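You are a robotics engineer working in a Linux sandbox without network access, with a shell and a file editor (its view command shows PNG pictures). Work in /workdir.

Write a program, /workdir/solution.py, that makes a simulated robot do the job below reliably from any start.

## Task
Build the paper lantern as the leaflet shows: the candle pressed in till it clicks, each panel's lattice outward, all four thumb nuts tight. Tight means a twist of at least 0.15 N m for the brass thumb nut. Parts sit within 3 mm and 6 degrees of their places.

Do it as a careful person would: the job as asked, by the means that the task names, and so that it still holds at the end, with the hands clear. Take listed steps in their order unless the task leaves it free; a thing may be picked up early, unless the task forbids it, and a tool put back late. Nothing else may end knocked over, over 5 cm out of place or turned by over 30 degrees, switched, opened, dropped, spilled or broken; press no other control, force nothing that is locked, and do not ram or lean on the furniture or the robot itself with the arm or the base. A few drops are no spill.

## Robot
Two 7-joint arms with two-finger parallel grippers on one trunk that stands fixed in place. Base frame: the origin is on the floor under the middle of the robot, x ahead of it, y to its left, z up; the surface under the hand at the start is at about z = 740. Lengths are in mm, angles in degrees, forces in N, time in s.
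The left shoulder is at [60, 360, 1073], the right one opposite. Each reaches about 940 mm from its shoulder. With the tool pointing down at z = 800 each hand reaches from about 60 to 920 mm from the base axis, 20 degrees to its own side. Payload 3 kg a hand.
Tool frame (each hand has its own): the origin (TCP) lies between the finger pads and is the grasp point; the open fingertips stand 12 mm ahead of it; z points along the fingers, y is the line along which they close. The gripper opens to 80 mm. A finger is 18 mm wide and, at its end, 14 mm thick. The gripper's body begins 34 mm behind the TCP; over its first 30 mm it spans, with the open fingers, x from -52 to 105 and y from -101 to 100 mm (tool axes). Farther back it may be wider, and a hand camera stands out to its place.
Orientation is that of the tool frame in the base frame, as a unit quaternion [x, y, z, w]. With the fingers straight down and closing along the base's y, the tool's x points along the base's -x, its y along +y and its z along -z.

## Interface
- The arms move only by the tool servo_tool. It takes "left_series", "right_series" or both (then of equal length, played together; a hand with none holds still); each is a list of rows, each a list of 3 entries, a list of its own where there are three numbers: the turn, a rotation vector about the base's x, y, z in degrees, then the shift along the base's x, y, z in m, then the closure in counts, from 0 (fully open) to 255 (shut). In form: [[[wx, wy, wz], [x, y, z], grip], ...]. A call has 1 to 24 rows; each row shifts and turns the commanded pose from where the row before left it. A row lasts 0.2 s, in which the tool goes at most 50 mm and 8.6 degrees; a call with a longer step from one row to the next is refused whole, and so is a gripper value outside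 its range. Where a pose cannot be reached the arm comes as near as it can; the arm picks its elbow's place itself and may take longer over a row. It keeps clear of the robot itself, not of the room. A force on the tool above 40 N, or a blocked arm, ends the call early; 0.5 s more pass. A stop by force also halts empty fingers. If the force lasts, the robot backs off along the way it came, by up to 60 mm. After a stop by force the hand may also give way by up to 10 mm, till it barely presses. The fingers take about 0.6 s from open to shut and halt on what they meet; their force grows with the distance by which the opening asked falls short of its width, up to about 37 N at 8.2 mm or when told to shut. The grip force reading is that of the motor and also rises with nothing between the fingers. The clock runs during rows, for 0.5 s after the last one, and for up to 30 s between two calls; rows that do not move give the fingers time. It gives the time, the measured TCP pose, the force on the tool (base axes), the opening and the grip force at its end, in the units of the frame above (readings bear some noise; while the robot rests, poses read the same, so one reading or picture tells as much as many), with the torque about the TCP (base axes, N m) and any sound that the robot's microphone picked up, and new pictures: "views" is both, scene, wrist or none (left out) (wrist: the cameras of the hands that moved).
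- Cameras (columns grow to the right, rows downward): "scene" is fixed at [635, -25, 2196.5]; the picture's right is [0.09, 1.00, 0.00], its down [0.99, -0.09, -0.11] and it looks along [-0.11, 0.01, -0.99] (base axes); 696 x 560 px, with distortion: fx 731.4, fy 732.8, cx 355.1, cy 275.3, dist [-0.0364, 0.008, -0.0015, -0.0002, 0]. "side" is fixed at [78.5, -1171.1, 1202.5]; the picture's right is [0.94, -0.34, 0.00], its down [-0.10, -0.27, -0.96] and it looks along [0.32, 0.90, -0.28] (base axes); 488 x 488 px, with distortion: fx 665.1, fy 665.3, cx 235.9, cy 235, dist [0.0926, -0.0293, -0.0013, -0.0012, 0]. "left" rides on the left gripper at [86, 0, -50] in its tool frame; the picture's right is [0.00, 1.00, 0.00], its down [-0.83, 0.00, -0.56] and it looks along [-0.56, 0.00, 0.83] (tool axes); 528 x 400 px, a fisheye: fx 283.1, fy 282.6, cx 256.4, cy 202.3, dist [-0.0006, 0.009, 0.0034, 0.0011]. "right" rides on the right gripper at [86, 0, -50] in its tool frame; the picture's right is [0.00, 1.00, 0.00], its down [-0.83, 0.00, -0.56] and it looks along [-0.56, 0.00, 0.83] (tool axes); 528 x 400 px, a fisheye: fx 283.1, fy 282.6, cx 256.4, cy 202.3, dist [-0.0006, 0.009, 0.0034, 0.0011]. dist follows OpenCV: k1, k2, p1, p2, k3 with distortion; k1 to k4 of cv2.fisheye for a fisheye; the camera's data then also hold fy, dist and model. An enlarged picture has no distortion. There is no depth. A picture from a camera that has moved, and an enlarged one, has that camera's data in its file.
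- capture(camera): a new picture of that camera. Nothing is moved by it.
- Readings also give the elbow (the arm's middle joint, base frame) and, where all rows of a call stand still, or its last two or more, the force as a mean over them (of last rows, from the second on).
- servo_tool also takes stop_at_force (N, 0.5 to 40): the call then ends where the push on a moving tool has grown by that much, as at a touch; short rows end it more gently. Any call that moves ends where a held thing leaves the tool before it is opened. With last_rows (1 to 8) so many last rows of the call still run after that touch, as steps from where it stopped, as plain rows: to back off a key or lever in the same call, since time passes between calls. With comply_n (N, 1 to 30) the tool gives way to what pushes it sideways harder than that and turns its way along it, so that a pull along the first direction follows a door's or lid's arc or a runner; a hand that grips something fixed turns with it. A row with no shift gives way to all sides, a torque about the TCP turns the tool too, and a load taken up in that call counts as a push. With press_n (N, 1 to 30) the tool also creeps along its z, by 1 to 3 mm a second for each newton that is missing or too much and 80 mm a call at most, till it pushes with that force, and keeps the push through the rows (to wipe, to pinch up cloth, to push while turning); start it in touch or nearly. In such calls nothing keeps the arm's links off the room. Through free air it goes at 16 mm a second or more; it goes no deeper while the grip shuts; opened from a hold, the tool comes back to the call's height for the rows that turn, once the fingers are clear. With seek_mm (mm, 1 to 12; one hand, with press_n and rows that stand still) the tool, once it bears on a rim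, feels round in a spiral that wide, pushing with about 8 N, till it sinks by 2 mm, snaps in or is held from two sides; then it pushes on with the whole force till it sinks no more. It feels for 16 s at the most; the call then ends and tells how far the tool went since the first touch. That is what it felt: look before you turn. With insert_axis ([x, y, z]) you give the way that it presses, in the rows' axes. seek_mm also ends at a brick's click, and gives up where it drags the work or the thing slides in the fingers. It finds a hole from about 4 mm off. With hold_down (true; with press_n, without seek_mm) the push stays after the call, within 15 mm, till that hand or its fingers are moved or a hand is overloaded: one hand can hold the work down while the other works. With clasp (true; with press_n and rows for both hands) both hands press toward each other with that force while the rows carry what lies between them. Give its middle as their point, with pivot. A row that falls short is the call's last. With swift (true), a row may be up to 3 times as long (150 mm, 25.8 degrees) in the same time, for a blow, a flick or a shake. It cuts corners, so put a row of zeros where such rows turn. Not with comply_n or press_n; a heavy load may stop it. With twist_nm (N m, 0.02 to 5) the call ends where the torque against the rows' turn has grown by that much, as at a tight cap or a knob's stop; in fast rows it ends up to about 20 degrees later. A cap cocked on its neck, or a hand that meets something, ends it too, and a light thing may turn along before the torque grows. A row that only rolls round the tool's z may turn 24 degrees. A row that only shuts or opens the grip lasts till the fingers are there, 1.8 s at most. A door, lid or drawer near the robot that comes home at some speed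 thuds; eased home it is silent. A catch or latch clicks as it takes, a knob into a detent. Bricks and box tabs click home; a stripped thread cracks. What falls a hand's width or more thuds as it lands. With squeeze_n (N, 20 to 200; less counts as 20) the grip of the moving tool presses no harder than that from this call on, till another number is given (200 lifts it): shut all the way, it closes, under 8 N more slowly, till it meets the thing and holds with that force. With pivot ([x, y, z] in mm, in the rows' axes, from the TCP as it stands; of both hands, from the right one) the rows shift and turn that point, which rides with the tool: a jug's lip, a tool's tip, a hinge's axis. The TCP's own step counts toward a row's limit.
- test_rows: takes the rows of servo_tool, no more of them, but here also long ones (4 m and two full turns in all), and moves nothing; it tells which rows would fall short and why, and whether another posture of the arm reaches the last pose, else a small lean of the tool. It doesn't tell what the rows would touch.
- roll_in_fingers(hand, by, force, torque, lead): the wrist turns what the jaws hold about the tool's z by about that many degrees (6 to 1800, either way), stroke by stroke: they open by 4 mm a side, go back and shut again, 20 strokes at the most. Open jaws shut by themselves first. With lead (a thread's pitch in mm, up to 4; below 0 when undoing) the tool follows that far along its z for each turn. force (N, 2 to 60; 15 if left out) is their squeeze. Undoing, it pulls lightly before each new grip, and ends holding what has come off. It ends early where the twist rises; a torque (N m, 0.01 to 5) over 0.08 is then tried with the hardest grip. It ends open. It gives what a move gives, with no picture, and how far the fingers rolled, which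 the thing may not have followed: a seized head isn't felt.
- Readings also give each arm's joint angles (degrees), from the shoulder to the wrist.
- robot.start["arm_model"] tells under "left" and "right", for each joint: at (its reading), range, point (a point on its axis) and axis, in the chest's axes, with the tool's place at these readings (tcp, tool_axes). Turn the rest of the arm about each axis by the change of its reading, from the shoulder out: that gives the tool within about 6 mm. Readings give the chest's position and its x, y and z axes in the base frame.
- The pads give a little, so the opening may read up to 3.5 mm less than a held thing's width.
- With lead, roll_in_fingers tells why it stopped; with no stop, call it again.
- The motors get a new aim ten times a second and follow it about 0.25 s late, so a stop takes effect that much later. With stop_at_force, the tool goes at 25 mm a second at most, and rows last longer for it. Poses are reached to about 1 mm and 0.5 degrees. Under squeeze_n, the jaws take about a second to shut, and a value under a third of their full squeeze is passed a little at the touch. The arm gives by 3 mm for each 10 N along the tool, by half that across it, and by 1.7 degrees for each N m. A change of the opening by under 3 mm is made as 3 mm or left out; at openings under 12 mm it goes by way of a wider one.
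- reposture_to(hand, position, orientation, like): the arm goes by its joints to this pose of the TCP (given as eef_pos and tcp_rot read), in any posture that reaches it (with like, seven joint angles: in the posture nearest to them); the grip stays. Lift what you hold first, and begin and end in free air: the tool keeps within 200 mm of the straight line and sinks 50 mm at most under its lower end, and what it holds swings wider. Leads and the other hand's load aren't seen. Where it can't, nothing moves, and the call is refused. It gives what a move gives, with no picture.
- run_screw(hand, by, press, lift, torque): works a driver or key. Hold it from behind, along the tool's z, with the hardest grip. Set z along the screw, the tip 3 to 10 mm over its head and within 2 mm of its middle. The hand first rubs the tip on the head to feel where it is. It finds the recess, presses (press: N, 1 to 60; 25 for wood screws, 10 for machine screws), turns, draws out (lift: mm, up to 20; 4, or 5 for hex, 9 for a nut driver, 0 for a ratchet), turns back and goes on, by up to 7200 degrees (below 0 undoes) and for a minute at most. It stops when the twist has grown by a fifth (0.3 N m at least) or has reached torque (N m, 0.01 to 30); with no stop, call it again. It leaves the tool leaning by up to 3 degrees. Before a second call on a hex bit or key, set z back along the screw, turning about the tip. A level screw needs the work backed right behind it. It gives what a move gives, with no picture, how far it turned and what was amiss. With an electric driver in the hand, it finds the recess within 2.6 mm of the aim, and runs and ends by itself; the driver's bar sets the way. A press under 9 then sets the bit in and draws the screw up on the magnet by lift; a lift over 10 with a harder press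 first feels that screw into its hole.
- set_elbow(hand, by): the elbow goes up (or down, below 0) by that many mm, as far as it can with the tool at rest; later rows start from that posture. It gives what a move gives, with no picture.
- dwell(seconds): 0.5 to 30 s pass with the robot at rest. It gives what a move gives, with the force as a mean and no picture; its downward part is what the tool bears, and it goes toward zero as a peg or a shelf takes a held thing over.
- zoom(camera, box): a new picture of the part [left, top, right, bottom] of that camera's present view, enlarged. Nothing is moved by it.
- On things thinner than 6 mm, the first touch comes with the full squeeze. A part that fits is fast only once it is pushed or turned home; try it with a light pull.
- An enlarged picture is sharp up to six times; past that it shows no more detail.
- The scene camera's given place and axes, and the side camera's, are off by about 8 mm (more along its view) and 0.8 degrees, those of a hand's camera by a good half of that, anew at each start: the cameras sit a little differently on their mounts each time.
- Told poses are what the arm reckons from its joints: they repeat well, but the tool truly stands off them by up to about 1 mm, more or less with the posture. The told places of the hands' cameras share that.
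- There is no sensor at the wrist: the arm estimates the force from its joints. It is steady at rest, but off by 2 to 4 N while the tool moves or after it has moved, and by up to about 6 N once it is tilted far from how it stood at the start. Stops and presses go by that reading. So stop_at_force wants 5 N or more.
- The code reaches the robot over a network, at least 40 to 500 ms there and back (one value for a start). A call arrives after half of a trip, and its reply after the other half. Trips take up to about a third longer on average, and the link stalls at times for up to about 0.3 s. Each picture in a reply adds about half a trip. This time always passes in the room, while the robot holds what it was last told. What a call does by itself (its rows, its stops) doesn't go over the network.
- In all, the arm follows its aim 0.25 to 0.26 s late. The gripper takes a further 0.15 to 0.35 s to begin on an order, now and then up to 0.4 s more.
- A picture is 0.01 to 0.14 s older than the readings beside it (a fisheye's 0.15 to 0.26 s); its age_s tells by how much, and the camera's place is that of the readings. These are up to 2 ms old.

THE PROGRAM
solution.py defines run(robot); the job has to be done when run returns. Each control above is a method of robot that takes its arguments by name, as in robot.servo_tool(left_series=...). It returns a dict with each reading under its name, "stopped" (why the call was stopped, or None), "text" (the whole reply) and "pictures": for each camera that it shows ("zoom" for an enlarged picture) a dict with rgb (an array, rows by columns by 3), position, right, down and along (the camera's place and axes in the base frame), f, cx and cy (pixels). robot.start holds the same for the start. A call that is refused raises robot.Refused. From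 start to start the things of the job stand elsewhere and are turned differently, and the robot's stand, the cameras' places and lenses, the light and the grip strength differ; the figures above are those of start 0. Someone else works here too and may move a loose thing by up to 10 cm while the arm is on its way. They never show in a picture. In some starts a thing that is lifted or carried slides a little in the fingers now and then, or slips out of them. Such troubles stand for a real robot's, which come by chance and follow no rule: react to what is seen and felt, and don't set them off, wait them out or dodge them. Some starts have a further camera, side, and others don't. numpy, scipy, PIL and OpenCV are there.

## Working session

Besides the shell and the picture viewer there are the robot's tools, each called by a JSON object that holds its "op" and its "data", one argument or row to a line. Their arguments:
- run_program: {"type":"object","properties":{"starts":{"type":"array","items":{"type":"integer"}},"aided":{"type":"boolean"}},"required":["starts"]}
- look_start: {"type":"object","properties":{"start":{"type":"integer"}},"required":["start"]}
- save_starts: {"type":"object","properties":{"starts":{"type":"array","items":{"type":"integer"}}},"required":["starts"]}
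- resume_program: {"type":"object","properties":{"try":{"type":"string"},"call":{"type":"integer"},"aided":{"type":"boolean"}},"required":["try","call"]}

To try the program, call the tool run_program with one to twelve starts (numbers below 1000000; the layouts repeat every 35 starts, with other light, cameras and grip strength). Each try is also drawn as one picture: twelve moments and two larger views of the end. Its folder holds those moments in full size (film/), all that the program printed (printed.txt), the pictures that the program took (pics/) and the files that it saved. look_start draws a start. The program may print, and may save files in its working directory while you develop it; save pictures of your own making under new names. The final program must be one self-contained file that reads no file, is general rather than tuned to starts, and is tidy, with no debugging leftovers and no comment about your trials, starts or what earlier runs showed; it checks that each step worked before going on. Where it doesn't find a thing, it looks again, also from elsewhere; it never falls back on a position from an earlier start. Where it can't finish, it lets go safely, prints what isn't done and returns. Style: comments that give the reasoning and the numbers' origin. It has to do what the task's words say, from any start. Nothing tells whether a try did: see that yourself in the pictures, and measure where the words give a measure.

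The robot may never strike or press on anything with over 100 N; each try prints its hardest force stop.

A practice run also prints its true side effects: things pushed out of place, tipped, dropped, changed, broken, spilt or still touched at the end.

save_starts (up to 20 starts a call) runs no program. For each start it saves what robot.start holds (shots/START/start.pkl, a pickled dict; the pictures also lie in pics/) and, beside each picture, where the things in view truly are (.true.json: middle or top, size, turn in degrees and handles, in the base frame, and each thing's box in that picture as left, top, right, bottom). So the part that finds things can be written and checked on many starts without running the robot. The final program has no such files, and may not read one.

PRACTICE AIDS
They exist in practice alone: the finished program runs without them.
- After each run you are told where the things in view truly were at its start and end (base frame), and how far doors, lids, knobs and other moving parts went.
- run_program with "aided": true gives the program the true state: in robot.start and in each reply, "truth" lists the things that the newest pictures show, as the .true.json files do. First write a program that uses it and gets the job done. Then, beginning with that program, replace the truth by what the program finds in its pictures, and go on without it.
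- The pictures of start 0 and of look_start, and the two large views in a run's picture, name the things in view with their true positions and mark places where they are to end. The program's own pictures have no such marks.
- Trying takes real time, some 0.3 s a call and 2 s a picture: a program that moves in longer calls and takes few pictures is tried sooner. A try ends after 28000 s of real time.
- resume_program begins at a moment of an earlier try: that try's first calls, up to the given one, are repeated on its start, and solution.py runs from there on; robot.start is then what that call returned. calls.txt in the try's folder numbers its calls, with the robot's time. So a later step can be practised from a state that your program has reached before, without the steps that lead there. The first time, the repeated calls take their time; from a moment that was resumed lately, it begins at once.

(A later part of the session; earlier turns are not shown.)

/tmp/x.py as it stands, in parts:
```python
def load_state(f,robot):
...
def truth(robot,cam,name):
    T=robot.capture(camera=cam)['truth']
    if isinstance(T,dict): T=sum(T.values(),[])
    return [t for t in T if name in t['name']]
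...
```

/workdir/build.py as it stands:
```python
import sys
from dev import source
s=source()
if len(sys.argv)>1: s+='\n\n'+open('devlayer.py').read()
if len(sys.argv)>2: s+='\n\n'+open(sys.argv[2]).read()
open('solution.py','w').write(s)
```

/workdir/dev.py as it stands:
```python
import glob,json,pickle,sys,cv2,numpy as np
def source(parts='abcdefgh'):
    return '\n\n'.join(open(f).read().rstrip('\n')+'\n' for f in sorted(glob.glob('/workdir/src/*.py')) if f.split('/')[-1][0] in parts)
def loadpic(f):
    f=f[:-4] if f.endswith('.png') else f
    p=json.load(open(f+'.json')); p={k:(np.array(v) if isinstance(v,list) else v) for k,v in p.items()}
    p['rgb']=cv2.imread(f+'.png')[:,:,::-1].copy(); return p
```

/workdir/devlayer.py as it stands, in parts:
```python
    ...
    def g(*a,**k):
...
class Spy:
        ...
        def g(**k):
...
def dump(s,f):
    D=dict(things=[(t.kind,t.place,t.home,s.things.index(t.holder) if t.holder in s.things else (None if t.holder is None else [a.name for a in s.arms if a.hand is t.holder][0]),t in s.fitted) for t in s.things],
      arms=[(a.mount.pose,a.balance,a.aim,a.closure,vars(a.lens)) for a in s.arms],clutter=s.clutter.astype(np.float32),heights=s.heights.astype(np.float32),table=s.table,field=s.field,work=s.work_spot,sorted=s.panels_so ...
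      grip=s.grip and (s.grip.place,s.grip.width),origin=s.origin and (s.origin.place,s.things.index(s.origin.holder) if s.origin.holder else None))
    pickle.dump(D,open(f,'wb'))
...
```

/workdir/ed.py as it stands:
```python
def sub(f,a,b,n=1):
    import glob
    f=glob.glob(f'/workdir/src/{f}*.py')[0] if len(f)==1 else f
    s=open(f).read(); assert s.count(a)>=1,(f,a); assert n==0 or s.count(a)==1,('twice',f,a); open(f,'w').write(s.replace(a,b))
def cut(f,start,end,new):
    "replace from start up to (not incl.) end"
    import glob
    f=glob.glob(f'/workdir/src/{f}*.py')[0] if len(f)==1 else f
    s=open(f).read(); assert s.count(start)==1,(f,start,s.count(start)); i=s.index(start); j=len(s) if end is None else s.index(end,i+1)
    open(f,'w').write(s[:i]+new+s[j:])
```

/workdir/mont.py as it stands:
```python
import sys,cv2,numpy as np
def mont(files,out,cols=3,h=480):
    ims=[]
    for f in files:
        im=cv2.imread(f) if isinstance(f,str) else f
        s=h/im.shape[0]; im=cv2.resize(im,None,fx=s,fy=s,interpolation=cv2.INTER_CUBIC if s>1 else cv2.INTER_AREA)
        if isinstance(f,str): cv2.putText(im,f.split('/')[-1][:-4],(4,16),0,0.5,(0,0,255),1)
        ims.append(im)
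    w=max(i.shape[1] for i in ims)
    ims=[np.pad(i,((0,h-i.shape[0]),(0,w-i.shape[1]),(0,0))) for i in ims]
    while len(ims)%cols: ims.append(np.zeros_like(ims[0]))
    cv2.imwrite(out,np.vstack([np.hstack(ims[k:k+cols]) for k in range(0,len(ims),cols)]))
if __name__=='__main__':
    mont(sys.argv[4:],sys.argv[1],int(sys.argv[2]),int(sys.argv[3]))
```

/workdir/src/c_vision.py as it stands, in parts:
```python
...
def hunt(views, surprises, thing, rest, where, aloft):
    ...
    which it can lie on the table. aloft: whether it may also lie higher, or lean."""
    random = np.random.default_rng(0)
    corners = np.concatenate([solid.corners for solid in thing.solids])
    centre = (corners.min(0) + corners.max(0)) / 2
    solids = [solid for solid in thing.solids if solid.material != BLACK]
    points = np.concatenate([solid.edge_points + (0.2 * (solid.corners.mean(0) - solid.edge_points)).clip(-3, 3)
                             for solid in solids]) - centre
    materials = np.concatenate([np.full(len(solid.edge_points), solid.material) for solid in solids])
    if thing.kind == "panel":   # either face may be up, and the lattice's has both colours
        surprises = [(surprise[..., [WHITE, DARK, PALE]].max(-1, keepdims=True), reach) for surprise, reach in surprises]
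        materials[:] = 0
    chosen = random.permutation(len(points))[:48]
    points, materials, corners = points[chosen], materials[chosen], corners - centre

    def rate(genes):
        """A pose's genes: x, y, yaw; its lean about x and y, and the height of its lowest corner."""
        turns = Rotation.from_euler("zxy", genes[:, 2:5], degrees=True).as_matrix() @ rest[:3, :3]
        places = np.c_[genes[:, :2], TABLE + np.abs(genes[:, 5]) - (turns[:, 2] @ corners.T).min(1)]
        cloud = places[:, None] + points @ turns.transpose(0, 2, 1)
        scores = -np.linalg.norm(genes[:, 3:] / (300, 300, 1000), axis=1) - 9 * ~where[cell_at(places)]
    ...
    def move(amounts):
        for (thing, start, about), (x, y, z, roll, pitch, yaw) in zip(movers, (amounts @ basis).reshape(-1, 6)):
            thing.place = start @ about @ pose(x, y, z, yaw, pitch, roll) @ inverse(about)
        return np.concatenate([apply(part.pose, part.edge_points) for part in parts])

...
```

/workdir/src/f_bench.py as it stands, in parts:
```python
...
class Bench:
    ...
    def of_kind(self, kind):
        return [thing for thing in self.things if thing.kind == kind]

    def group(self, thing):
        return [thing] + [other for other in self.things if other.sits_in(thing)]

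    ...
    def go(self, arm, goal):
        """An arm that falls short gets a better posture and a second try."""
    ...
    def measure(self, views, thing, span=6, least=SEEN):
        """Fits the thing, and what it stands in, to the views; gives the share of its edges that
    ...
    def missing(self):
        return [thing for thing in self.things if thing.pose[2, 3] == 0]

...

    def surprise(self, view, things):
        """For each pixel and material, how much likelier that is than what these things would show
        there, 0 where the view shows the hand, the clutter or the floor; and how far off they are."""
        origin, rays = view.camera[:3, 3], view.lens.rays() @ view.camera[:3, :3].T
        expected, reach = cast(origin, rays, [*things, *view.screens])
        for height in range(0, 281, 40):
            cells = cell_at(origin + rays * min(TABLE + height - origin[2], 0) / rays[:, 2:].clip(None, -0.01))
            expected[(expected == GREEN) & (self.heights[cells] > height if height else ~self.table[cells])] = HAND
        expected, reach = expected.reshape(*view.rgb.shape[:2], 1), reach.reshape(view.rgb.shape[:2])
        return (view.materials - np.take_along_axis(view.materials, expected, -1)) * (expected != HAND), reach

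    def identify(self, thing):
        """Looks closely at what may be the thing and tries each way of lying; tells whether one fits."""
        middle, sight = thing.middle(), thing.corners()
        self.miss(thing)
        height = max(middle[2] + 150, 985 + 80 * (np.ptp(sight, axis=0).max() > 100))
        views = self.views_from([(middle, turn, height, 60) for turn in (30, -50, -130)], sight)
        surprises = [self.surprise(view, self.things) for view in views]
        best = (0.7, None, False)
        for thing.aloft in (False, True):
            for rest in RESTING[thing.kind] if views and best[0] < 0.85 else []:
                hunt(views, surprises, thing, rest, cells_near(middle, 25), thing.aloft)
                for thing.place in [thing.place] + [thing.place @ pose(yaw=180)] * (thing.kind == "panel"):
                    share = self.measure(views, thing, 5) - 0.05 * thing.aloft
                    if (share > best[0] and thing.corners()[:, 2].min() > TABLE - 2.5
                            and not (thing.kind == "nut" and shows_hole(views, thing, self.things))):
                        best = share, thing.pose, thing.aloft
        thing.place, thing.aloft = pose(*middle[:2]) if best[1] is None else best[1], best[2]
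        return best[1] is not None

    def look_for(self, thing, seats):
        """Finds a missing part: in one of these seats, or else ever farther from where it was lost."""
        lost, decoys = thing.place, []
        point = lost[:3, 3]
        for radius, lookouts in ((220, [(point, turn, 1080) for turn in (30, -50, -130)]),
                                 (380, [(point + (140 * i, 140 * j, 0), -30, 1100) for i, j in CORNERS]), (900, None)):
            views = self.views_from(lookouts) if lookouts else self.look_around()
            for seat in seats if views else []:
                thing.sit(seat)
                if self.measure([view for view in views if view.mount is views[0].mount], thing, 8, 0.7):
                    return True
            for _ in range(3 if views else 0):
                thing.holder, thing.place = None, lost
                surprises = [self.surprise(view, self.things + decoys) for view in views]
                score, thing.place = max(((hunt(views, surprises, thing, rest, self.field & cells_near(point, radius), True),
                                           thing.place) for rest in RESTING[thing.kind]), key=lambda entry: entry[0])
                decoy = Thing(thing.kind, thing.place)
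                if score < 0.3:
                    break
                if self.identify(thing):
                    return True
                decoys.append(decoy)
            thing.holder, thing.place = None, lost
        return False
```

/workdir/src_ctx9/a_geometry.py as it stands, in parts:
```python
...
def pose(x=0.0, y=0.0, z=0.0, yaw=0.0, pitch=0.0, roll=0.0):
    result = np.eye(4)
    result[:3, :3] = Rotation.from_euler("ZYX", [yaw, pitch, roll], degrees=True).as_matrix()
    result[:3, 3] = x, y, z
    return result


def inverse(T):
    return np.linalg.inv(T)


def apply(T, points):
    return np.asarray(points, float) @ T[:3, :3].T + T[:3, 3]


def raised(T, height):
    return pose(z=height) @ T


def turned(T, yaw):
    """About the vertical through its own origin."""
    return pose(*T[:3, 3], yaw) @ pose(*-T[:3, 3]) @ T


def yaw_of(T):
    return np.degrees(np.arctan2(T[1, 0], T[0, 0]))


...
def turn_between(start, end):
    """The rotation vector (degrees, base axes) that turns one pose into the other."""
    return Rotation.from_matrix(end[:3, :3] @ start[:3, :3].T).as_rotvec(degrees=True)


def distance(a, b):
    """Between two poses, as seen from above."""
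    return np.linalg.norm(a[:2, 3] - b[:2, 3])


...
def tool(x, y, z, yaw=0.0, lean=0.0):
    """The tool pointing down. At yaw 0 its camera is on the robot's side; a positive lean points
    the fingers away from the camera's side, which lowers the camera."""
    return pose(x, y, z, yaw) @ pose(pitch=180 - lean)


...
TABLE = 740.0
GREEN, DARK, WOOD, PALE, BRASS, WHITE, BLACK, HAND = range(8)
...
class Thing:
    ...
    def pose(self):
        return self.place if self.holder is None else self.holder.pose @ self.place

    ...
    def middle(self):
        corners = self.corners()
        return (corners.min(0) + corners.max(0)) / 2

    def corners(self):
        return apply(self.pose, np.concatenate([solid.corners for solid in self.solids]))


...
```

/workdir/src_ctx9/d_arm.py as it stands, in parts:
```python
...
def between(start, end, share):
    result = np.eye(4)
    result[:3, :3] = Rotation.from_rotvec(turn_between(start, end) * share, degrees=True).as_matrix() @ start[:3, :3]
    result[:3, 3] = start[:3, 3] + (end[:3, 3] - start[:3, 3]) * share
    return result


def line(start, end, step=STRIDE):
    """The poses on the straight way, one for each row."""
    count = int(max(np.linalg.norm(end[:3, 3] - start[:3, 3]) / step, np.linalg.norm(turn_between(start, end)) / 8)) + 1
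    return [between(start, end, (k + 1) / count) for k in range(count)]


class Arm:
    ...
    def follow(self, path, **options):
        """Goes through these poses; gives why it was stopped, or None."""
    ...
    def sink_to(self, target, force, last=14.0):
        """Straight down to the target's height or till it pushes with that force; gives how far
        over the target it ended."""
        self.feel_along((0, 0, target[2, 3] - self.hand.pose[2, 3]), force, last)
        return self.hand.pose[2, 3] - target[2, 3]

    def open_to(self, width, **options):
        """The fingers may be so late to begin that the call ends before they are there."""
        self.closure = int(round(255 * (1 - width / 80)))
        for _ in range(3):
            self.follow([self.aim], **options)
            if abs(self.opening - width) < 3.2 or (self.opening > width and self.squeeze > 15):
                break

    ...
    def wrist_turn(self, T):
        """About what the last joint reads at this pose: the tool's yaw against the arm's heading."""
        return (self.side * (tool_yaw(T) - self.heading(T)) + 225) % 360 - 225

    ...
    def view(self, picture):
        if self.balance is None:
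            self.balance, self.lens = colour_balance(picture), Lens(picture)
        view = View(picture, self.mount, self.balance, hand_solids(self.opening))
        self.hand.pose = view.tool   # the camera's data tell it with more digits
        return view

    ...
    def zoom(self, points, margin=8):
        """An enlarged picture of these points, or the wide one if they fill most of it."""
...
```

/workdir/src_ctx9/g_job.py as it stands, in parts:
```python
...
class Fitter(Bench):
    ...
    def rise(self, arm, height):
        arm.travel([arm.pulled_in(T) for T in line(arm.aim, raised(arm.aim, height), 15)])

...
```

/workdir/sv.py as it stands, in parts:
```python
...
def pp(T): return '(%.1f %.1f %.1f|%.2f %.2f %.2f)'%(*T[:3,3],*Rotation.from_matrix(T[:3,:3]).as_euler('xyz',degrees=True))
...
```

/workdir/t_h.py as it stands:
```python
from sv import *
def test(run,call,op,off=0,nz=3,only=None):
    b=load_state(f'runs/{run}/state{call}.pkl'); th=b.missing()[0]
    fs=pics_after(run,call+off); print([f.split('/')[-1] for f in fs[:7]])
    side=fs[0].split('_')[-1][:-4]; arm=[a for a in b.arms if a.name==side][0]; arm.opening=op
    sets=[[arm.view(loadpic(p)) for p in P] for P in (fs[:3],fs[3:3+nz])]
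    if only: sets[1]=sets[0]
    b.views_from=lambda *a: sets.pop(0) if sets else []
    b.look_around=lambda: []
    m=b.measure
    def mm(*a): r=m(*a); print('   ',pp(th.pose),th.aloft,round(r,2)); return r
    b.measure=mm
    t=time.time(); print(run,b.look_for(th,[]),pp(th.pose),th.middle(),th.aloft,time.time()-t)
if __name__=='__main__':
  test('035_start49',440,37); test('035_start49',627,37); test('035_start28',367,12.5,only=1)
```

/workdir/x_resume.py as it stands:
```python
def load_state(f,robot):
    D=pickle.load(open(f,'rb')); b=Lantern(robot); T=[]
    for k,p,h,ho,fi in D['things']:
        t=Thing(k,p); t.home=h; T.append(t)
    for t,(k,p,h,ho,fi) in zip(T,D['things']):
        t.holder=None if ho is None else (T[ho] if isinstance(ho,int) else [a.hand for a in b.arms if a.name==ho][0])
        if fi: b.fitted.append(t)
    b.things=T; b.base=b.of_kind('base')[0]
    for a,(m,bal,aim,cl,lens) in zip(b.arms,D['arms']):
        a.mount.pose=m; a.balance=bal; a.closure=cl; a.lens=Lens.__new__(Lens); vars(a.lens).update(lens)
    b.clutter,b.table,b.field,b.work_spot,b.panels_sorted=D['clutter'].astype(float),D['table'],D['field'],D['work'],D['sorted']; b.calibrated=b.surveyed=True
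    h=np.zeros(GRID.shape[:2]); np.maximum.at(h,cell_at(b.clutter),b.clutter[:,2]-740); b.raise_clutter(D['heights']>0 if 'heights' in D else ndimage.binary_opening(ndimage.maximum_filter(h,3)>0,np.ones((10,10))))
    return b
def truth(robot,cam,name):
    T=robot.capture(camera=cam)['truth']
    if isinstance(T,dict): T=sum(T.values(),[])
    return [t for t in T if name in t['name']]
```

```bash
cd /workdir && sed -n 476,496p runs/035_start49/log.txt | cut -c1-170; P=runs/035_start49/pics; Q=runs/035_start28/pics; python3 mont.py m.png 3 400 $P/498_zoom.png $P/500_zoom.png $P/502_zoom.png $Q/412_left.png $Q/414_left.png $Q/416_left.png
```

```text
 440    771 > look_for  nut(523.4 23.7 0.0|0.0 0.0 0.0) 
 447    787   fit 3 nut:0.15 base:0.66 post:0.66 post:0.71 post:0.74 panel:0.18 frame:0.83 candle:0.11 | base(0.1 0.6 -0.6|-0.2 0.0 0.0) nut(0.4 -1.1 -0.6|-0.2 0.0 0.0) f
 447    787   hunt   nut(596.2 -176.7 757.1|43.4 -19.8 42.5) (0.0 0.0 0.0|0.0 0.0 0.0)  True => 1.55
 447    787   hunt   nut(598.0 -189.1 768.9|28.1 -20.7 -128.9) (0.0 0.0 0.0|0.0 0.0 180.0)  True => 1.47
 447    787   hunt   nut(589.0 -184.7 765.0|97.1 51.8 79.7) (0.0 0.0 0.0|0.0 90.0 0.0)  True => 1.59
 447    787   > identify  nut(589.0 -184.7 765.0|97.1 51.8 79.7)
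 454    807     hunt   nut(604.0 -195.5 740.0|-167.1 0.0 0.0) (0.0 0.0 0.0|0.0 0.0 0.0)  False => 2.79
 454    807     fit 3 nut:0.77 | nut(2.5 0.1 -2.1|2.5 0.0 0.0) 
 454    807     hunt   nut(603.8 -195.8 757.0|-26.8 0.0 180.0) (0.0 0.0 0.0|0.0 0.0 180.0)  False => 2.82
 454    807     fit 3 nut:0.85 | nut(-1.8 1.0 1.1|1.6 0.0 0.0) 
 454    807     hunt   nut(593.3 -194.3 752.1|-8.2 90.0 0.0) (0.0 0.0 0.0|0.0 90.0 0.0)  False => 2.62
 454    807     fit 3 nut:0.28 | nut(0.1 -1.4 0.6|0.0 0.0 -0.2) f454_22
 454    807     hunt   nut(603.8 -195.4 740.5|174.9 -0.4 -2.1) (0.0 0.0 0.0|0.0 0.0 0.0)  True => 2.80
 454    807     fit 3 nut:0.93 | nut(1.1 0.5 -6.2|0.5 3.5 -0.0) 
 454    807     hunt   nut(604.4 -195.2 759.4|-26.9 2.9 177.6) (0.0 0.0 0.0|0.0 0.0 180.0)  True => 2.84
 454    807     fit 3 nut:0.83 | nut(-1.8 1.5 4.4|0.7 4.0 3.2) 
 454    807     hunt   nut(594.6 -191.1 754.8|-162.2 73.7 -130.5) (0.0 0.0 0.0|0.0 90.0 0.0)  True => 2.68
 454    807     fit 3 nut:0.56 | nut(3.3 1.1 0.0|1.6 14.1 -0.3) f454_23
 454    807   identify => True
 454    807 look_for => True
 454    807 joints [  28    6   -8  125    1   49 -129] [-37 -29   6 140   3  69 -33]
```

View /workdir/m.png

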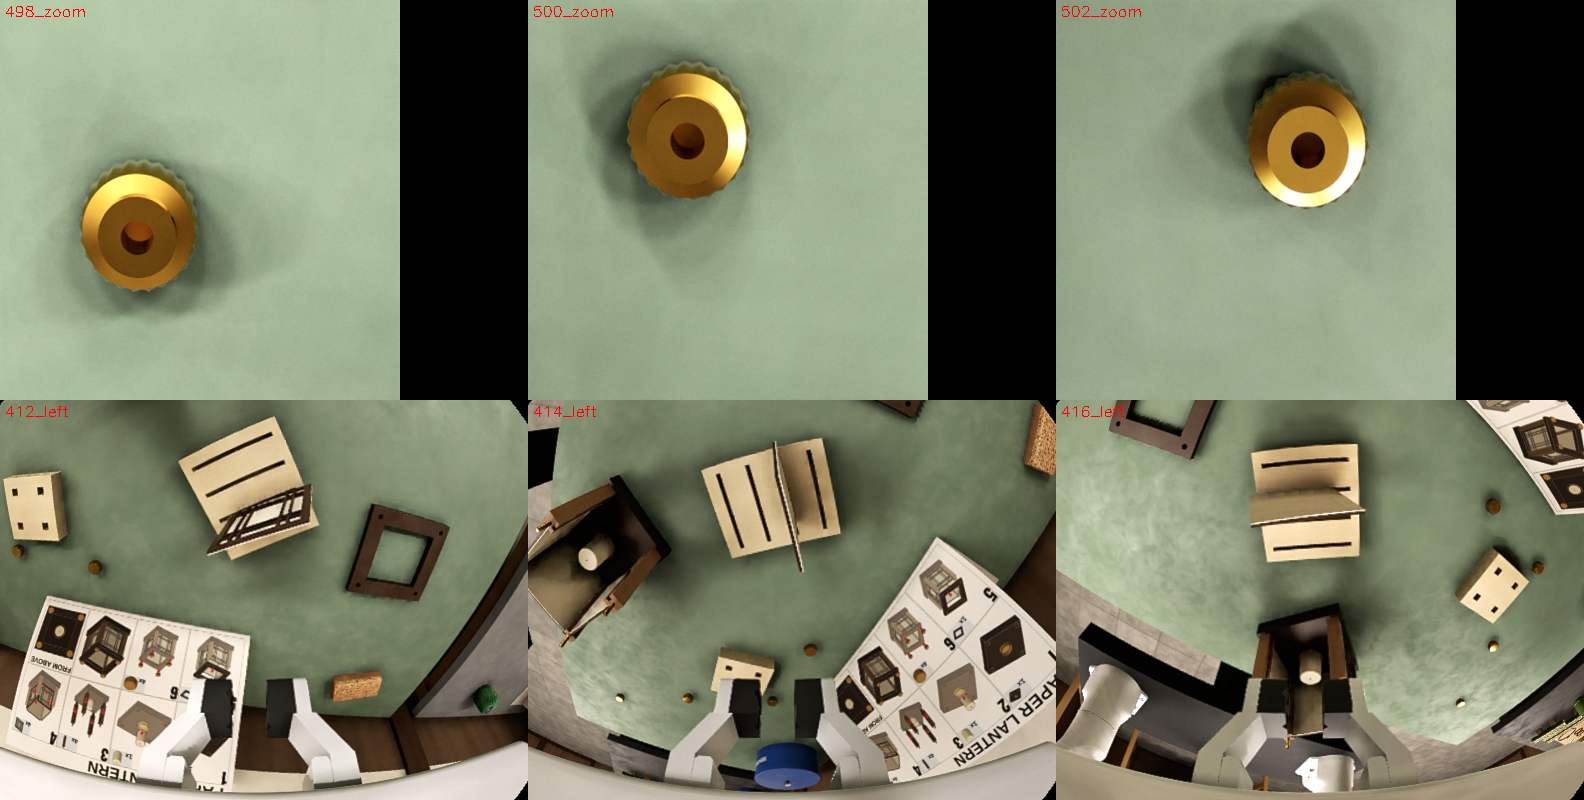

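```bash
cd /workdir && cat > /tmp/e.py <<'E'
import sys; sys.path.insert(0,'/workdir')
from ed import *
cut('c','    if thing.kind == "panel":   # either face may be up','    chosen = random','')
sub('f','def surprise(self, view, things):','def surprise(self, view, things, kind):')
sub('f','''        expected, reach = expected.reshape(*view.rgb.shape[:2], 1), reach.reshape(view.rgb.shape[:2])
        return (view.materials - np.take_along_axis(view.materials, expected, -1)) * (expected != HAND), reach
''','''        expected, reach = expected.reshape(*view.rgb.shape[:2], 1), reach.reshape(view.rgb.shape[:2])
        odds = view.materials - np.take_along_axis(view.materials, expected, -1)
        if kind == "panel":   # either face may show, and paper in shade is pale: so is much of the lantern
            odds[..., [WHITE, DARK]] = odds[..., [WHITE, DARK, PALE]].max(-1, keepdims=True)
            odds *= np.isin(expected, (GREEN, PALE))
        return odds * (expected != HAND), reach
''')
sub('f','self.surprise(view, self.things)','self.surprise(view, self.things, thing.kind)')
sub('f','self.surprise(view, self.things + decoys)','self.surprise(view, self.things + decoys, thing.kind)')
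sub('t_h.py',"    if only:","    if off2: arm=[a for a in b.arms if a is not arm][0]; arm.opening=op; sets[1]=[arm.view(loadpic(p)) for p in fs[3:3+nz]]\n    if only:")
sub('t_h.py',"only=None","only=None,off2=0"); sub('t_h.py',"440,37); test('035_start49',627,37);","440,37,off2=1);")
E
python3 /tmp/e.py; python3 t_h.py 2>&1 | grep -v Gimbal
cat > e21.py <<'E'
def tr(robot,cam,name,n=None):
    L=truth(robot,cam,name); L=[t for t in L if n is None or np.linalg.norm(np.subtract(t['centre'][:2],n[:2]))<110]
    print(ST['calls'],'  truth',[{k:v for k,v in t.items() if k in('centre','yaw','tilt','foot_top_z')} for t in L]); return L
def run(robot):
    b=load_state('/workdir/runs/037_start22/state14.pkl',Spy(robot)); a=b.arms[1]
    p=b.missing()[0]; p.place=pose(400.1,278.7,742.25,-179,0,90)
    st=b.of_kind('panel stand')[0]; print(pp(st.pose),[pp(t.pose) for t in b.group(st)])
    side=st.pose@pose(0,-80,0)   # origin on the side, +y into the stand
    goal=side@pose(0,-4,2.25)@pose(roll=90)
    mid=pose(*p.middle()[:2],TABLE+4.5+12,yaw_of(p.pose)); gm=pose(*apply(goal,(0,0,64.5))[:2],TABLE+4.5+12,yaw_of(goal))
    print(pp(p.pose),pp(goal))
    if abs((yaw_of(goal)-yaw_of(p.pose)+180)%360-180)>90: gm=turned(gm,180)
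    G=tool(0,0,0,180)
    a.open_to(60); b.go(a,raised(mid@G,30)); a.sink_to(raised(mid@G,-3),6); print(pp(a.hand.pose))
    z=a.aim[2,3]-mid[2,3]
    via=turned(pose(-30,0)@gm,0)
    path=line(a.aim,raised(via@G,z),12)+line(raised(via@G,z),raised(gm@G,z),12)
    print(a.follow(path,press_n=6),a.reply['text'][-500:]); a.aim=a.hand.pose; print(pp(a.hand.pose),pp(gm))
    b.rise(a,120); tr(robot,'left','paper panel',gm[:2,3])
    p.place=goal; print(b.measure([a.zoom(p.corners(),20)],p,10),pp(p.pose)); dump(b,'drag.pkl'); print(ST['calls'])
E
cat x_resume.py e21.py > /tmp/x.py; python3 build.py dev /tmp/x.py
```

```text
['491_left.png', '493_left.png', '495_left.png', '498_zoom.png', '500_zoom.png', '502_zoom.png', '508_zoom.png']
    (601.6 -196.2 740.0|0.00 0.00 -164.62) False 0.77
    (601.8 -195.9 757.0|180.00 0.00 -28.47) False 0.85
    (593.3 -194.3 752.1|8.17 90.00 0.00) False 0.0
    (602.6 -195.5 734.3|-2.15 3.09 175.25) True 0.93
    (601.8 -195.8 755.1|-179.23 -1.07 -27.39) True 0.83
    (594.3 -190.4 751.3|-155.90 63.09 171.11) True 0.56
035_start49 True (601.8 -195.9 757.0|180.00 0.00 -28.47) [ 601.77 -195.89  748.5 ] False 6.25513482093811
['412_left.png', '414_left.png', '416_left.png', '419_zoom.png', '421_zoom.png', '423_zoom.png', '425_zoom.png']
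    (667.0 151.8 742.2|90.00 0.00 127.59) False 0.0
    (667.0 151.8 742.2|-90.00 0.00 -52.41) False 0.0
    (724.6 185.2 740.0|0.00 0.00 126.42) False 0.0
    (724.6 185.2 740.0|0.00 0.00 -53.58) False 0.0
    (685.9 232.5 794.5|52.82 90.00 0.00) False 0.0
    (685.9 232.5 794.5|127.18 -90.00 0.00) False 0.0
    (649.7 133.2 791.7|100.23 6.33 130.61) True 0.0
    (649.7 133.2 791.7|-100.23 -6.33 -49.39) True 0.0
    (715.3 198.8 760.1|-0.05 -12.21 125.87) True 0.0
    (713.2 196.0 756.3|-0.58 12.60 -52.97) True 0.82
    (762.5 127.8 799.7|1.85 79.13 126.17) True 0.0
    (764.0 128.2 795.8|2.19 -78.03 -55.66) True 0.56
035_start28 True (713.2 196.0 756.3|-0.58 12.60 -52.97) [722.2  185.17 819.25] True 7.707716226577759
```

{"op": "resume_program", "data": {
  "try": "037_start22",
  "call": 313,
  "aided": true
}}

```text
start 22: the program ran to its end; ended at 535 s after 7 calls; force stops 1, the hardest at 40 N; side effects: none; picture: runs/038_start22/film.png
truly, at the start (base frame, mm): lantern base middle [526.0, 4.0, 760.0], turned 76.0 degrees; lantern post middle [663.0, -131.0, 835.0], turned 11.0 degrees; paper panel middle [511.0, 205.0, 812.0], turned -76.0 degrees; lantern post middle [675.0, -190.0, 835.0], turned -79.0 degrees; paper panel middle [554.0, 216.0, 812.0], turned -76.0 degrees; lantern post middle [734.0, -178.0, 835.0], turned 101.0 degrees; paper panel middle [589.0, 224.0, 812.0], turned -76.0 degrees; lantern post middle [722.0, -119.0, 835.0], turned -169.0 degrees; paper panel middle [632.0, 235.0, 812.0], turned -76.0 degrees; lantern top frame middle [583.0, 440.0, 747.0], turned 95.0 degrees; candle middle [668.0, -3.0, 758.0], turned -123.0 degrees; brass thumb nut middle [809.0, -347.0, 748.0], turned -95.0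 degrees; brass thumb nut middle [471.0, -203.0, 748.0], turned -15.0 degrees; brass thumb nut middle [527.0, -263.0, 748.0], turned 15.0 degrees; brass thumb nut middle [693.0, -268.0, 748.0], turned -45.0 degrees; panel stand middle [571.0, 220.0, 753.0], turned -76.0 degrees
truly, at the end (base frame, mm): lantern base middle [425.0, -20.0, 760.0], turned 44.0 degrees; lantern post middle [423.0, -105.0, 837.0], turned 44.0 degrees; paper panel middle [381.0, -62.0, 834.0], turned -46.0 degrees; lantern post middle [339.0, -19.0, 837.0], turned -46.0 degrees; paper panel middle [404.0, 328.0, 742.0], turned -6.0 degrees; lantern post middle [509.0, -22.0, 837.0], turned 134.0 degrees; paper panel middle [589.0, 224.0, 813.0], turned -76.0 degrees; lantern post middle [426.0, 64.0, 837.0], turned -135.0 degrees; paper panel middle [383.0, 22.0, 834.0], turned -136.0 degrees; lantern top frame middle [583.0, 440.0, 747.0], turned 95.0 degrees; candle middle [425.0, -20.0, 800.0], turned -71.0 degrees; brass thumb nut middle [809.0, -347.0, 748.0], turned -95.0 degrees; brass thumb nut middle [471.0, -203.0, 748.0], turned -15.0 degrees; brass thumb nut middle [527.0, -263.0, 748.0], turned 15.0 degrees; brass thumb nut middle [693.0, -268.0, 748.0], turned -45.0 degrees; panel stand middle [571.0, 220.0, 753.0], turned -76.0 degrees
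(570.4 219.6 740.0|-75.5 0.0 0.0) ['(570.4 219.6 740.0|-75.5 0.0 0.0)', '(590.1 224.5 748.0|-75.5 0.0 1.9)']
(400.1 278.7 742.2|-179.0 0.0 90.0) (489.1 198.6 742.2|-75.5 0.0 90.0)
(399.0 343.3 756.7|-179.1 0.0 179.9)
stopped in row 6 (left hand): the force on the tool passed its limit at 40 N (the readings are from after the stop); the commanded pose is now the measured one ning: 12.3
right_finger_force: 0.0
right_joint angles: [-28.9, -29.1, -1.3, 140.5, -0.7, 68.5, -29.7]
right_elbow: [-11.9, -321.8, 1388.9]
left joints allow a turn about the tool's z of: [250.0, -180.0]
chest position: [-0.0, -0.1, 1072.9]
chest axes: [[1.0, 0.0, 0.0], [0.0, 1.0, 0.0], [0.0, 0.0, 1.0]]
stops so far: 1, the hardest at 40 N
stopped in row 6 (left hand): the force on the tool passed its limit at 40 N (the readings are from after the stop); the commanded pose is now the measured one
(398.3 294.7 756.7|158.0 -0.2 -180.0) (426.6 182.5 756.5|104.5 0.0 0.0)
5   truth []
0.0 (489.1 198.6 742.2|-75.5 0.0 90.0)
6
```

```bash
cd /workdir && cat runs/038_start22/log.txt | cut -c1-250; ls runs/038_start22/film; python3 mont.py m.png 3 420 $(ls runs/038_start22/film/* | tail -3) runs/038_start22/pics/$(ls runs/038_start22/pics | grep png | tail -1)
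```

```text
   3    530 touch stopped in row 11   F [-0.6, -0.9, 1.8] T [0.0, 0.01, 0.13] o 59.7
   3    530 sink_to left (399.0 343.2 753.5|-179.0 0.0 -180.0) 6 => 3.20
   4    532 STOP stopped in row 6 (left hand): the force on the tool passed its limit at 40 N (the readings are from after the stop); the commanded pose is now the measured one heard None
   6    535 fit 1 panel:0.11 | panel(1.0 0.0 -1.3|-0.0 -0.1 0.0) f6_0
00_491s.png
01_491s.png
02_491s.png
03_517s.png
04_517s.png
05_517s.png
06_517s.png
07_517s.png
08_517s.png
09_535s.png
10_535s.png
11_535s.png
```

View /workdir/m.png

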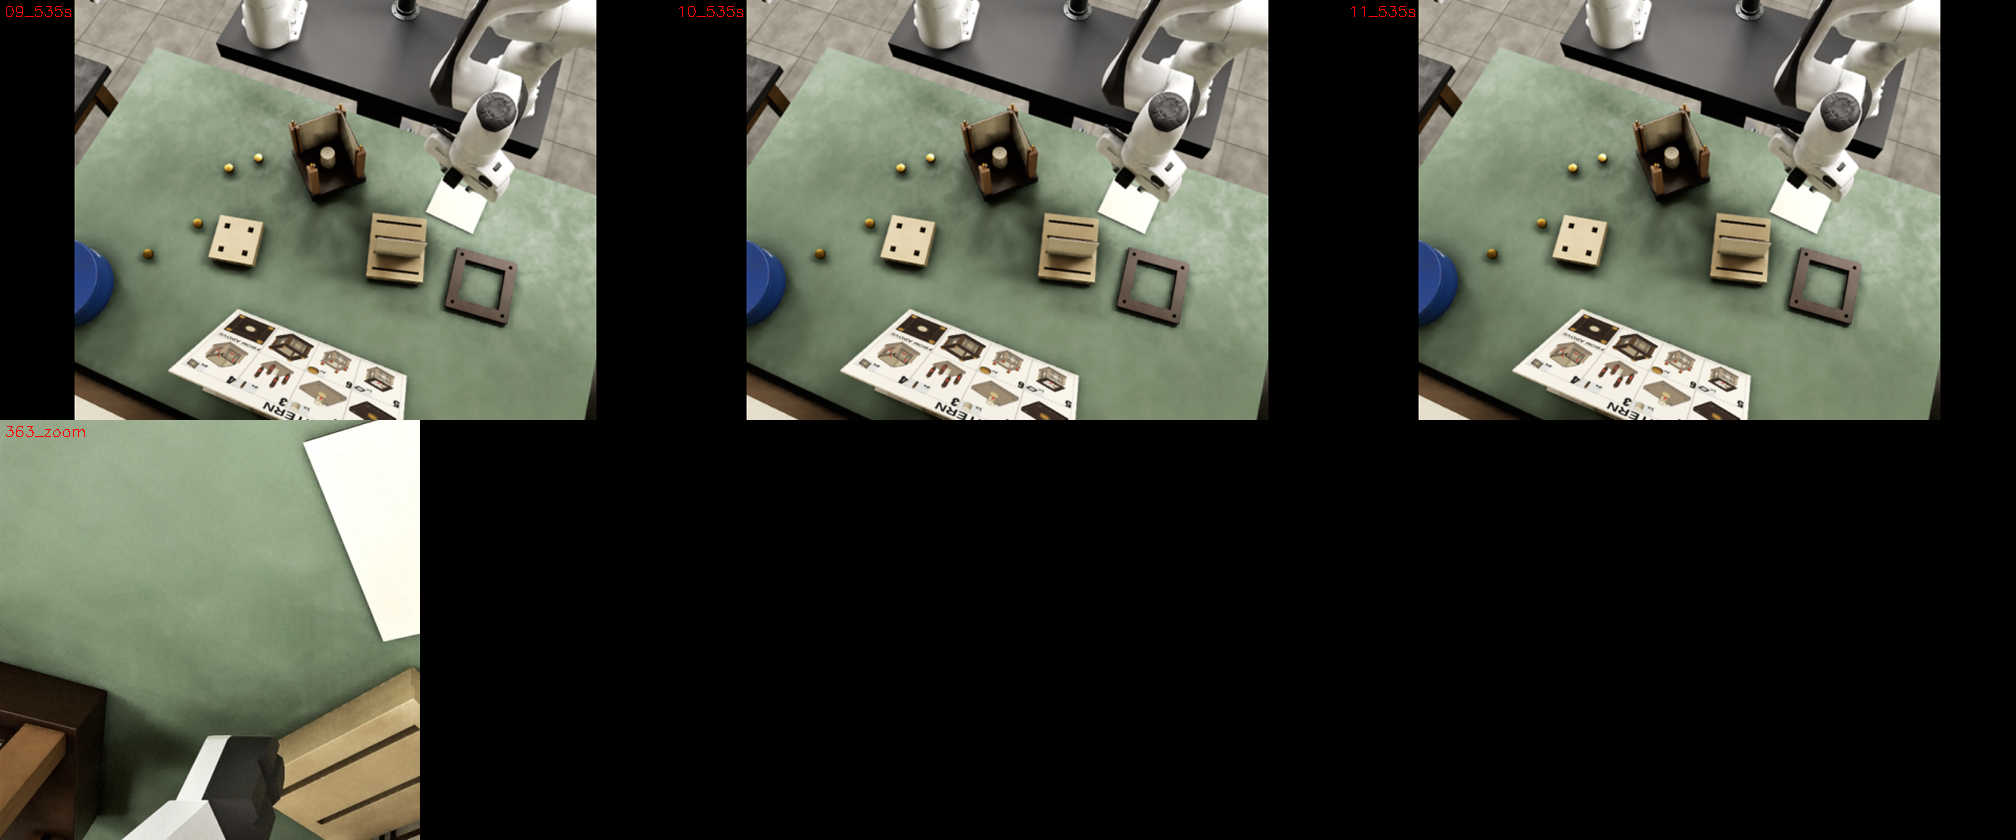

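```bash
cd /workdir && cat > e21.py <<'E'
def tr(robot,cam,name,n=None):
    L=truth(robot,cam,name); L=[t for t in L if n is None or np.linalg.norm(np.subtract(t['centre'][:2],n[:2]))<110]
    print(ST['calls'],'  truth',[{k:v for k,v in t.items() if k in('centre','yaw','tilt','foot_top_z')} for t in L]); return L
def run(robot):
    b=load_state('/workdir/runs/037_start22/state14.pkl',Spy(robot)); a=b.arms[1]
    p=b.missing()[0]; p.place=pose(400.1,278.7,742.25,-179,0,90)
    mid=pose(*p.middle()[:2],TABLE+4.5+12,yaw_of(p.pose))
    G=tool(0,0,0,180)
    a.open_to(60); b.go(a,raised(mid@G,30)); a.sink_to(raised(mid@G,-3),6); print(pp(a.hand.pose))
    def st(s): print(s,pp(a.hand.pose),a.reply['left_ft_force'],a.reply['left_ft_torque'],a.reply['stopped']); tr(robot,'left','paper panel',a.aim[:2,3])
    a.follow([raised(a.aim,-1.5)]*2); st('press')
    a.move(pose(0,-20)@a.aim,4); st('y')
    a.move(pose(-20,0)@a.aim,4); st('x')
    a.follow([turned(a.aim,-3*k) for k in range(1,8)]); st('turn')
    a.follow([raised(a.aim,-1.5)]*2); st('press')
    a.move(pose(0,-20)@a.aim,4); st('y')
    a.follow([turned(a.aim,-3*k) for k in range(1,8)]); st('turn')
E
cat x_resume.py e21.py > /tmp/x.py; python3 build.py dev /tmp/x.py
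```

```text
(no output)
```

{"op": "resume_program", "data": {
  "try": "037_start22",
  "call": 313,
  "aided": true
}}

```text
start 22: the program ran to its end; ended at 543 s after 17 calls; force stops 0; side effects: lantern panel1 is still touched; picture: runs/039_start22/film.png
truly, at the start (base frame, mm): lantern base middle [526.0, 4.0, 760.0], turned 76.0 degrees; lantern post middle [663.0, -131.0, 835.0], turned 11.0 degrees; paper panel middle [511.0, 205.0, 812.0], turned -76.0 degrees; lantern post middle [675.0, -190.0, 835.0], turned -79.0 degrees; paper panel middle [554.0, 216.0, 812.0], turned -76.0 degrees; lantern post middle [734.0, -178.0, 835.0], turned 101.0 degrees; paper panel middle [589.0, 224.0, 812.0], turned -76.0 degrees; lantern post middle [722.0, -119.0, 835.0], turned -169.0 degrees; paper panel middle [632.0, 235.0, 812.0], turned -76.0 degrees; lantern top frame middle [583.0, 440.0, 747.0], turned 95.0 degrees; candle middle [668.0, -3.0, 758.0], turned -123.0 degrees; brass thumb nut middle [809.0, -347.0, 748.0], turned -95.0 degrees; brass thumb nut middle [471.0, -203.0, 748.0], turned -15.0 degrees; brass thumb nut middle [527.0, -263.0, 748.0], turned 15.0 degrees; brass thumb nut middle [693.0, -268.0, 748.0], turned -45.0 degrees; panel stand middle [571.0, 220.0, 753.0], turned -76.0 degrees
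truly, at the end (base frame, mm): lantern base middle [425.0, -20.0, 760.0], turned 44.0 degrees; lantern post middle [423.0, -105.0, 837.0], turned 44.0 degrees; paper panel middle [381.0, -62.0, 834.0], turned -46.0 degrees; lantern post middle [339.0, -19.0, 837.0], turned -46.0 degrees; paper panel middle [379.0, 307.0, 742.0], turned -10.0 degrees; lantern post middle [509.0, -22.0, 837.0], turned 134.0 degrees; paper panel middle [589.0, 224.0, 813.0], turned -76.0 degrees; lantern post middle [426.0, 64.0, 837.0], turned -135.0 degrees; paper panel middle [383.0, 22.0, 834.0], turned -136.0 degrees; lantern top frame middle [583.0, 440.0, 747.0], turned 95.0 degrees; candle middle [425.0, -20.0, 800.0], turned -71.0 degrees; brass thumb nut middle [809.0, -347.0, 748.0], turned -95.0 degrees; brass thumb nut middle [471.0, -203.0, 748.0], turned -15.0 degrees; brass thumb nut middle [527.0, -263.0, 748.0], turned 15.0 degrees; brass thumb nut middle [693.0, -268.0, 748.0], turned -45.0 degrees; panel stand middle [571.0, 220.0, 753.0], turned -76.0 degrees
(398.9 343.3 756.7|-179.2 -0.2 180.0)
press (398.9 343.2 756.6|-179.3 -0.1 180.0) [-0.7, 0.2, 3.5] [-0.04, 0.04, 0.09] None
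4   truth [{'centre': [399.0, 344.0, 742.0], 'yaw': 1.0, 'tilt': 90, 'foot_top_z': [740.0, 744.0]}]
y (399.9 324.3 756.8|-179.1 0.0 -180.0) [1.8, 0.2, 6.2] [0.1, 0.33, -0.07] None
5   truth [{'centre': [400.0, 325.0, 742.0], 'yaw': 1.0, 'tilt': 90, 'foot_top_z': [740.0, 744.0]}]
x (381.2 323.1 756.4|-179.2 0.0 -180.0) [2.6, -0.6, 4.6] [0.08, 0.1, -0.01] None
6   truth [{'centre': [382.0, 324.0, 742.0], 'yaw': 1.0, 'tilt': 90, 'foot_top_z': [740.0, 744.0]}]
turn (379.5 323.6 756.4|160.3 0.1 180.0) [1.2, 0.8, 3.9] [-0.09, 0.29, 0.11] None
7   truth [{'centre': [379.0, 324.0, 742.0], 'yaw': -6.0, 'tilt': 90, 'foot_top_z': [740.0, 744.0]}]
press (379.5 323.6 756.4|160.3 0.1 180.0) [0.4, 0.5, 10.3] [-0.09, 0.33, 0.14] None
8   truth [{'centre': [379.0, 324.0, 742.0], 'yaw': -6.0, 'tilt': 90, 'foot_top_z': [740.0, 744.0]}]
y (379.7 304.7 756.5|160.1 0.1 180.0) [-0.2, 3.3, 11.3] [0.15, 0.37, 0.0] None
9   truth [{'centre': [380.0, 306.0, 742.0], 'yaw': -6.0, 'tilt': 90, 'foot_top_z': [740.0, 744.0]}]
turn (380.1 303.0 756.6|138.8 0.1 180.0) [0.6, -3.2, 11.8] [0.06, 0.09, 0.05] None
10   truth [{'centre': [379.0, 307.0, 742.0], 'yaw': -10.0, 'tilt': 90, 'foot_top_z': [740.0, 744.0]}]
```

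```bash
cd /workdir && cat > e21.py <<'E'
def tr(robot,cam,name,n=None):
    L=truth(robot,cam,name); L=[t for t in L if n is None or np.linalg.norm(np.subtract(t['centre'][:2],n[:2]))<140]
    print(ST['calls'],'  truth',[{k:v for k,v in t.items() if k in('centre','yaw','tilt','foot_top_z')} for t in L]); return L
def run(robot):
    b=load_state('/workdir/runs/037_start22/state14.pkl',Spy(robot)); a=b.arms[1]
    p=b.missing()[0]; p.place=pose(400.1,278.7,742.25,-179,0,90)
    def st(s): print(s,pp(a.hand.pose),a.reply['left_ft_force'],a.reply['stopped']); tr(robot,'left','paper panel',a.aim[:2,3])
    stand=b.of_kind('panel stand')[0]
    side=stand.pose@pose(0,-80,0)   # origin on the side, +y into the stand
    goal=side@pose(0,-10,2.25)@pose(roll=90)
    flat=p.pose@pose(roll=-90)
    G=pose(0,-117,2.25)@tool(0,0,12,90)
    print(pp(flat),pp(flat@G),pp(goal@pose(roll=-90)@G),a.wrist_turn(flat@G),a.wrist_turn(goal@pose(roll=-90)@G))
    a.open_to(70); b.go(a,raised(flat@G,30)); a.sink_to(raised(flat@G,-3),6)
    a.follow([raised(a.aim,-2)]*2); st('press')
    z=a.aim[2,3]-(flat@G)[2,3]; g=goal@pose(roll=-90)
    via=g@pose(0,-30,0)
    c=pose(0,-64.5,0)
    path=[raised(T@inverse(c)@G,z) for A,B in((flat,via),(via,g)) for T in [between(A@c,B@c,k/n) for n in [int(max(distance(A,B)/6,np.linalg.norm(turn_between(A,B))/3))+1] for k in range(1,n+1)]]
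    for k in range(0,len(path),16): a.follow(path[k:k+16]); st('drag')
    b.rise(a,120); st('up')
    p.place=goal; print(pp(goal),b.measure([a.zoom(p.corners(),20)],p,10),pp(p.pose)); dump(b,'drag.pkl'); print(ST['calls'])
E
cat x_resume.py e21.py > /tmp/x.py; python3 build.py dev /tmp/x.py
```

```text
(no output)
```

{"op": "resume_program", "data": {
  "try": "037_start22",
  "call": 313,
  "aided": true
}}

```text
start 22: the program crashed; ended at 537 s after 8 calls; force stops 1, the hardest at 40 N; side effects: none; picture: runs/040_start22/film.png
truly, at the start (base frame, mm): lantern base middle [526.0, 4.0, 760.0], turned 76.0 degrees; lantern post middle [663.0, -131.0, 835.0], turned 11.0 degrees; paper panel middle [511.0, 205.0, 812.0], turned -76.0 degrees; lantern post middle [675.0, -190.0, 835.0], turned -79.0 degrees; paper panel middle [554.0, 216.0, 812.0], turned -76.0 degrees; lantern post middle [734.0, -178.0, 835.0], turned 101.0 degrees; paper panel middle [589.0, 224.0, 812.0], turned -76.0 degrees; lantern post middle [722.0, -119.0, 835.0], turned -169.0 degrees; paper panel middle [632.0, 235.0, 812.0], turned -76.0 degrees; lantern top frame middle [583.0, 440.0, 747.0], turned 95.0 degrees; candle middle [668.0, -3.0, 758.0], turned -123.0 degrees; brass thumb nut middle [809.0, -347.0, 748.0], turned -95.0 degrees; brass thumb nut middle [471.0, -203.0, 748.0], turned -15.0 degrees; brass thumb nut middle [527.0, -263.0, 748.0], turned 15.0 degrees; brass thumb nut middle [693.0, -268.0, 748.0], turned -45.0 degrees; panel stand middle [571.0, 220.0, 753.0], turned -76.0 degrees
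truly, at the end (base frame, mm): lantern base middle [425.0, -20.0, 760.0], turned 44.0 degrees; lantern post middle [423.0, -105.0, 837.0], turned 44.0 degrees; paper panel middle [381.0, -62.0, 834.0], turned -46.0 degrees; lantern post middle [339.0, -19.0, 837.0], turned -46.0 degrees; paper panel middle [399.0, 328.0, 742.0], turned 9.0 degrees; lantern post middle [509.0, -22.0, 837.0], turned 134.0 degrees; paper panel middle [589.0, 224.0, 813.0], turned -76.0 degrees; lantern post middle [426.0, 64.0, 837.0], turned -135.0 degrees; paper panel middle [383.0, 22.0, 834.0], turned -136.0 degrees; lantern top frame middle [583.0, 440.0, 747.0], turned 95.0 degrees; candle middle [425.0, -20.0, 800.0], turned -71.0 degrees; brass thumb nut middle [809.0, -347.0, 748.0], turned -95.0 degrees; brass thumb nut middle [471.0, -203.0, 748.0], turned -15.0 degrees; brass thumb nut middle [527.0, -263.0, 748.0], turned 15.0 degrees; brass thumb nut middle [693.0, -268.0, 748.0], turned -45.0 degrees; panel stand middle [571.0, 220.0, 753.0], turned -76.0 degrees
(400.1 278.7 742.2|-179.0 0.0 0.0) (398.1 395.7 756.5|91.0 0.0 180.0) (370.0 167.9 756.5|-165.5 0.0 -180.0) -95.0252855510663 46.24885659866925
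press (398.3 395.6 756.6|91.0 -0.2 180.0) [2.6, -0.4, 6.0] None
4   truth [{'centre': [399.0, 344.0, 742.0], 'yaw': 1.0, 'tilt': 90, 'foot_top_z': [740.0, 744.0]}]
drag (380.6 364.1 756.7|109.1 -0.0 -179.8) [0.0, -0.9, 0.1] stopped in row 8 (left hand): the force on the tool passed its limit at 40 N (the readings are from after the stop); the commanded pose is now the measured one
5   truth [{'centre': [399.0, 328.0, 742.0], 'yaw': 9.0, 'tilt': 90, 'foot_top_z': [740.0, 744.0]}]
Traceback (most recent call last):
  File "solution.py", line 2493, in run
    for k in range(0,len(path),16): a.follow(path[k:k+16]); st('drag')
                                    ~~~~~~~~^^^^^^^^^^^^^^
  File "solution.py", line 778, in follow
    self.read(self.robot.servo_tool(**self.rows(part, self.aim), **options))
              ~~~~~~~~~~~~~~~~~~~~~^^^^^^^^^^^^^^^^^^^^^^^^^^^^^^^^^^^^^^^^
  File "solution.py", line 2413, in g
    r=f(**k); ST['calls']+=1; ST['t']=r.get('time_s',ST['t'])
Refused: row 1 steps farther than a row can; nothing moved
```

```bash
cd /workdir && python3 - <<'E'
from ed import *
sub('e21.py','distance(A,B)/6,np.linalg.norm(turn_between(A,B))/3','distance(A,B)/4,np.linalg.norm(turn_between(A,B))/2')
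sub('e21.py',"for k in range(0,len(path),16): a.follow(path[k:k+16]); st('drag')","""for k in range(0,len(path),5):
        s=a.follow(path[k:k+5]); st('drag'); print(np.round(a.joints),a.reply['left_ft_torque'],a.opening)
        if s: return""")
E
cat x_resume.py e21.py > /tmp/x.py; python3 build.py dev /tmp/x.py
```

```text
(no output)
```

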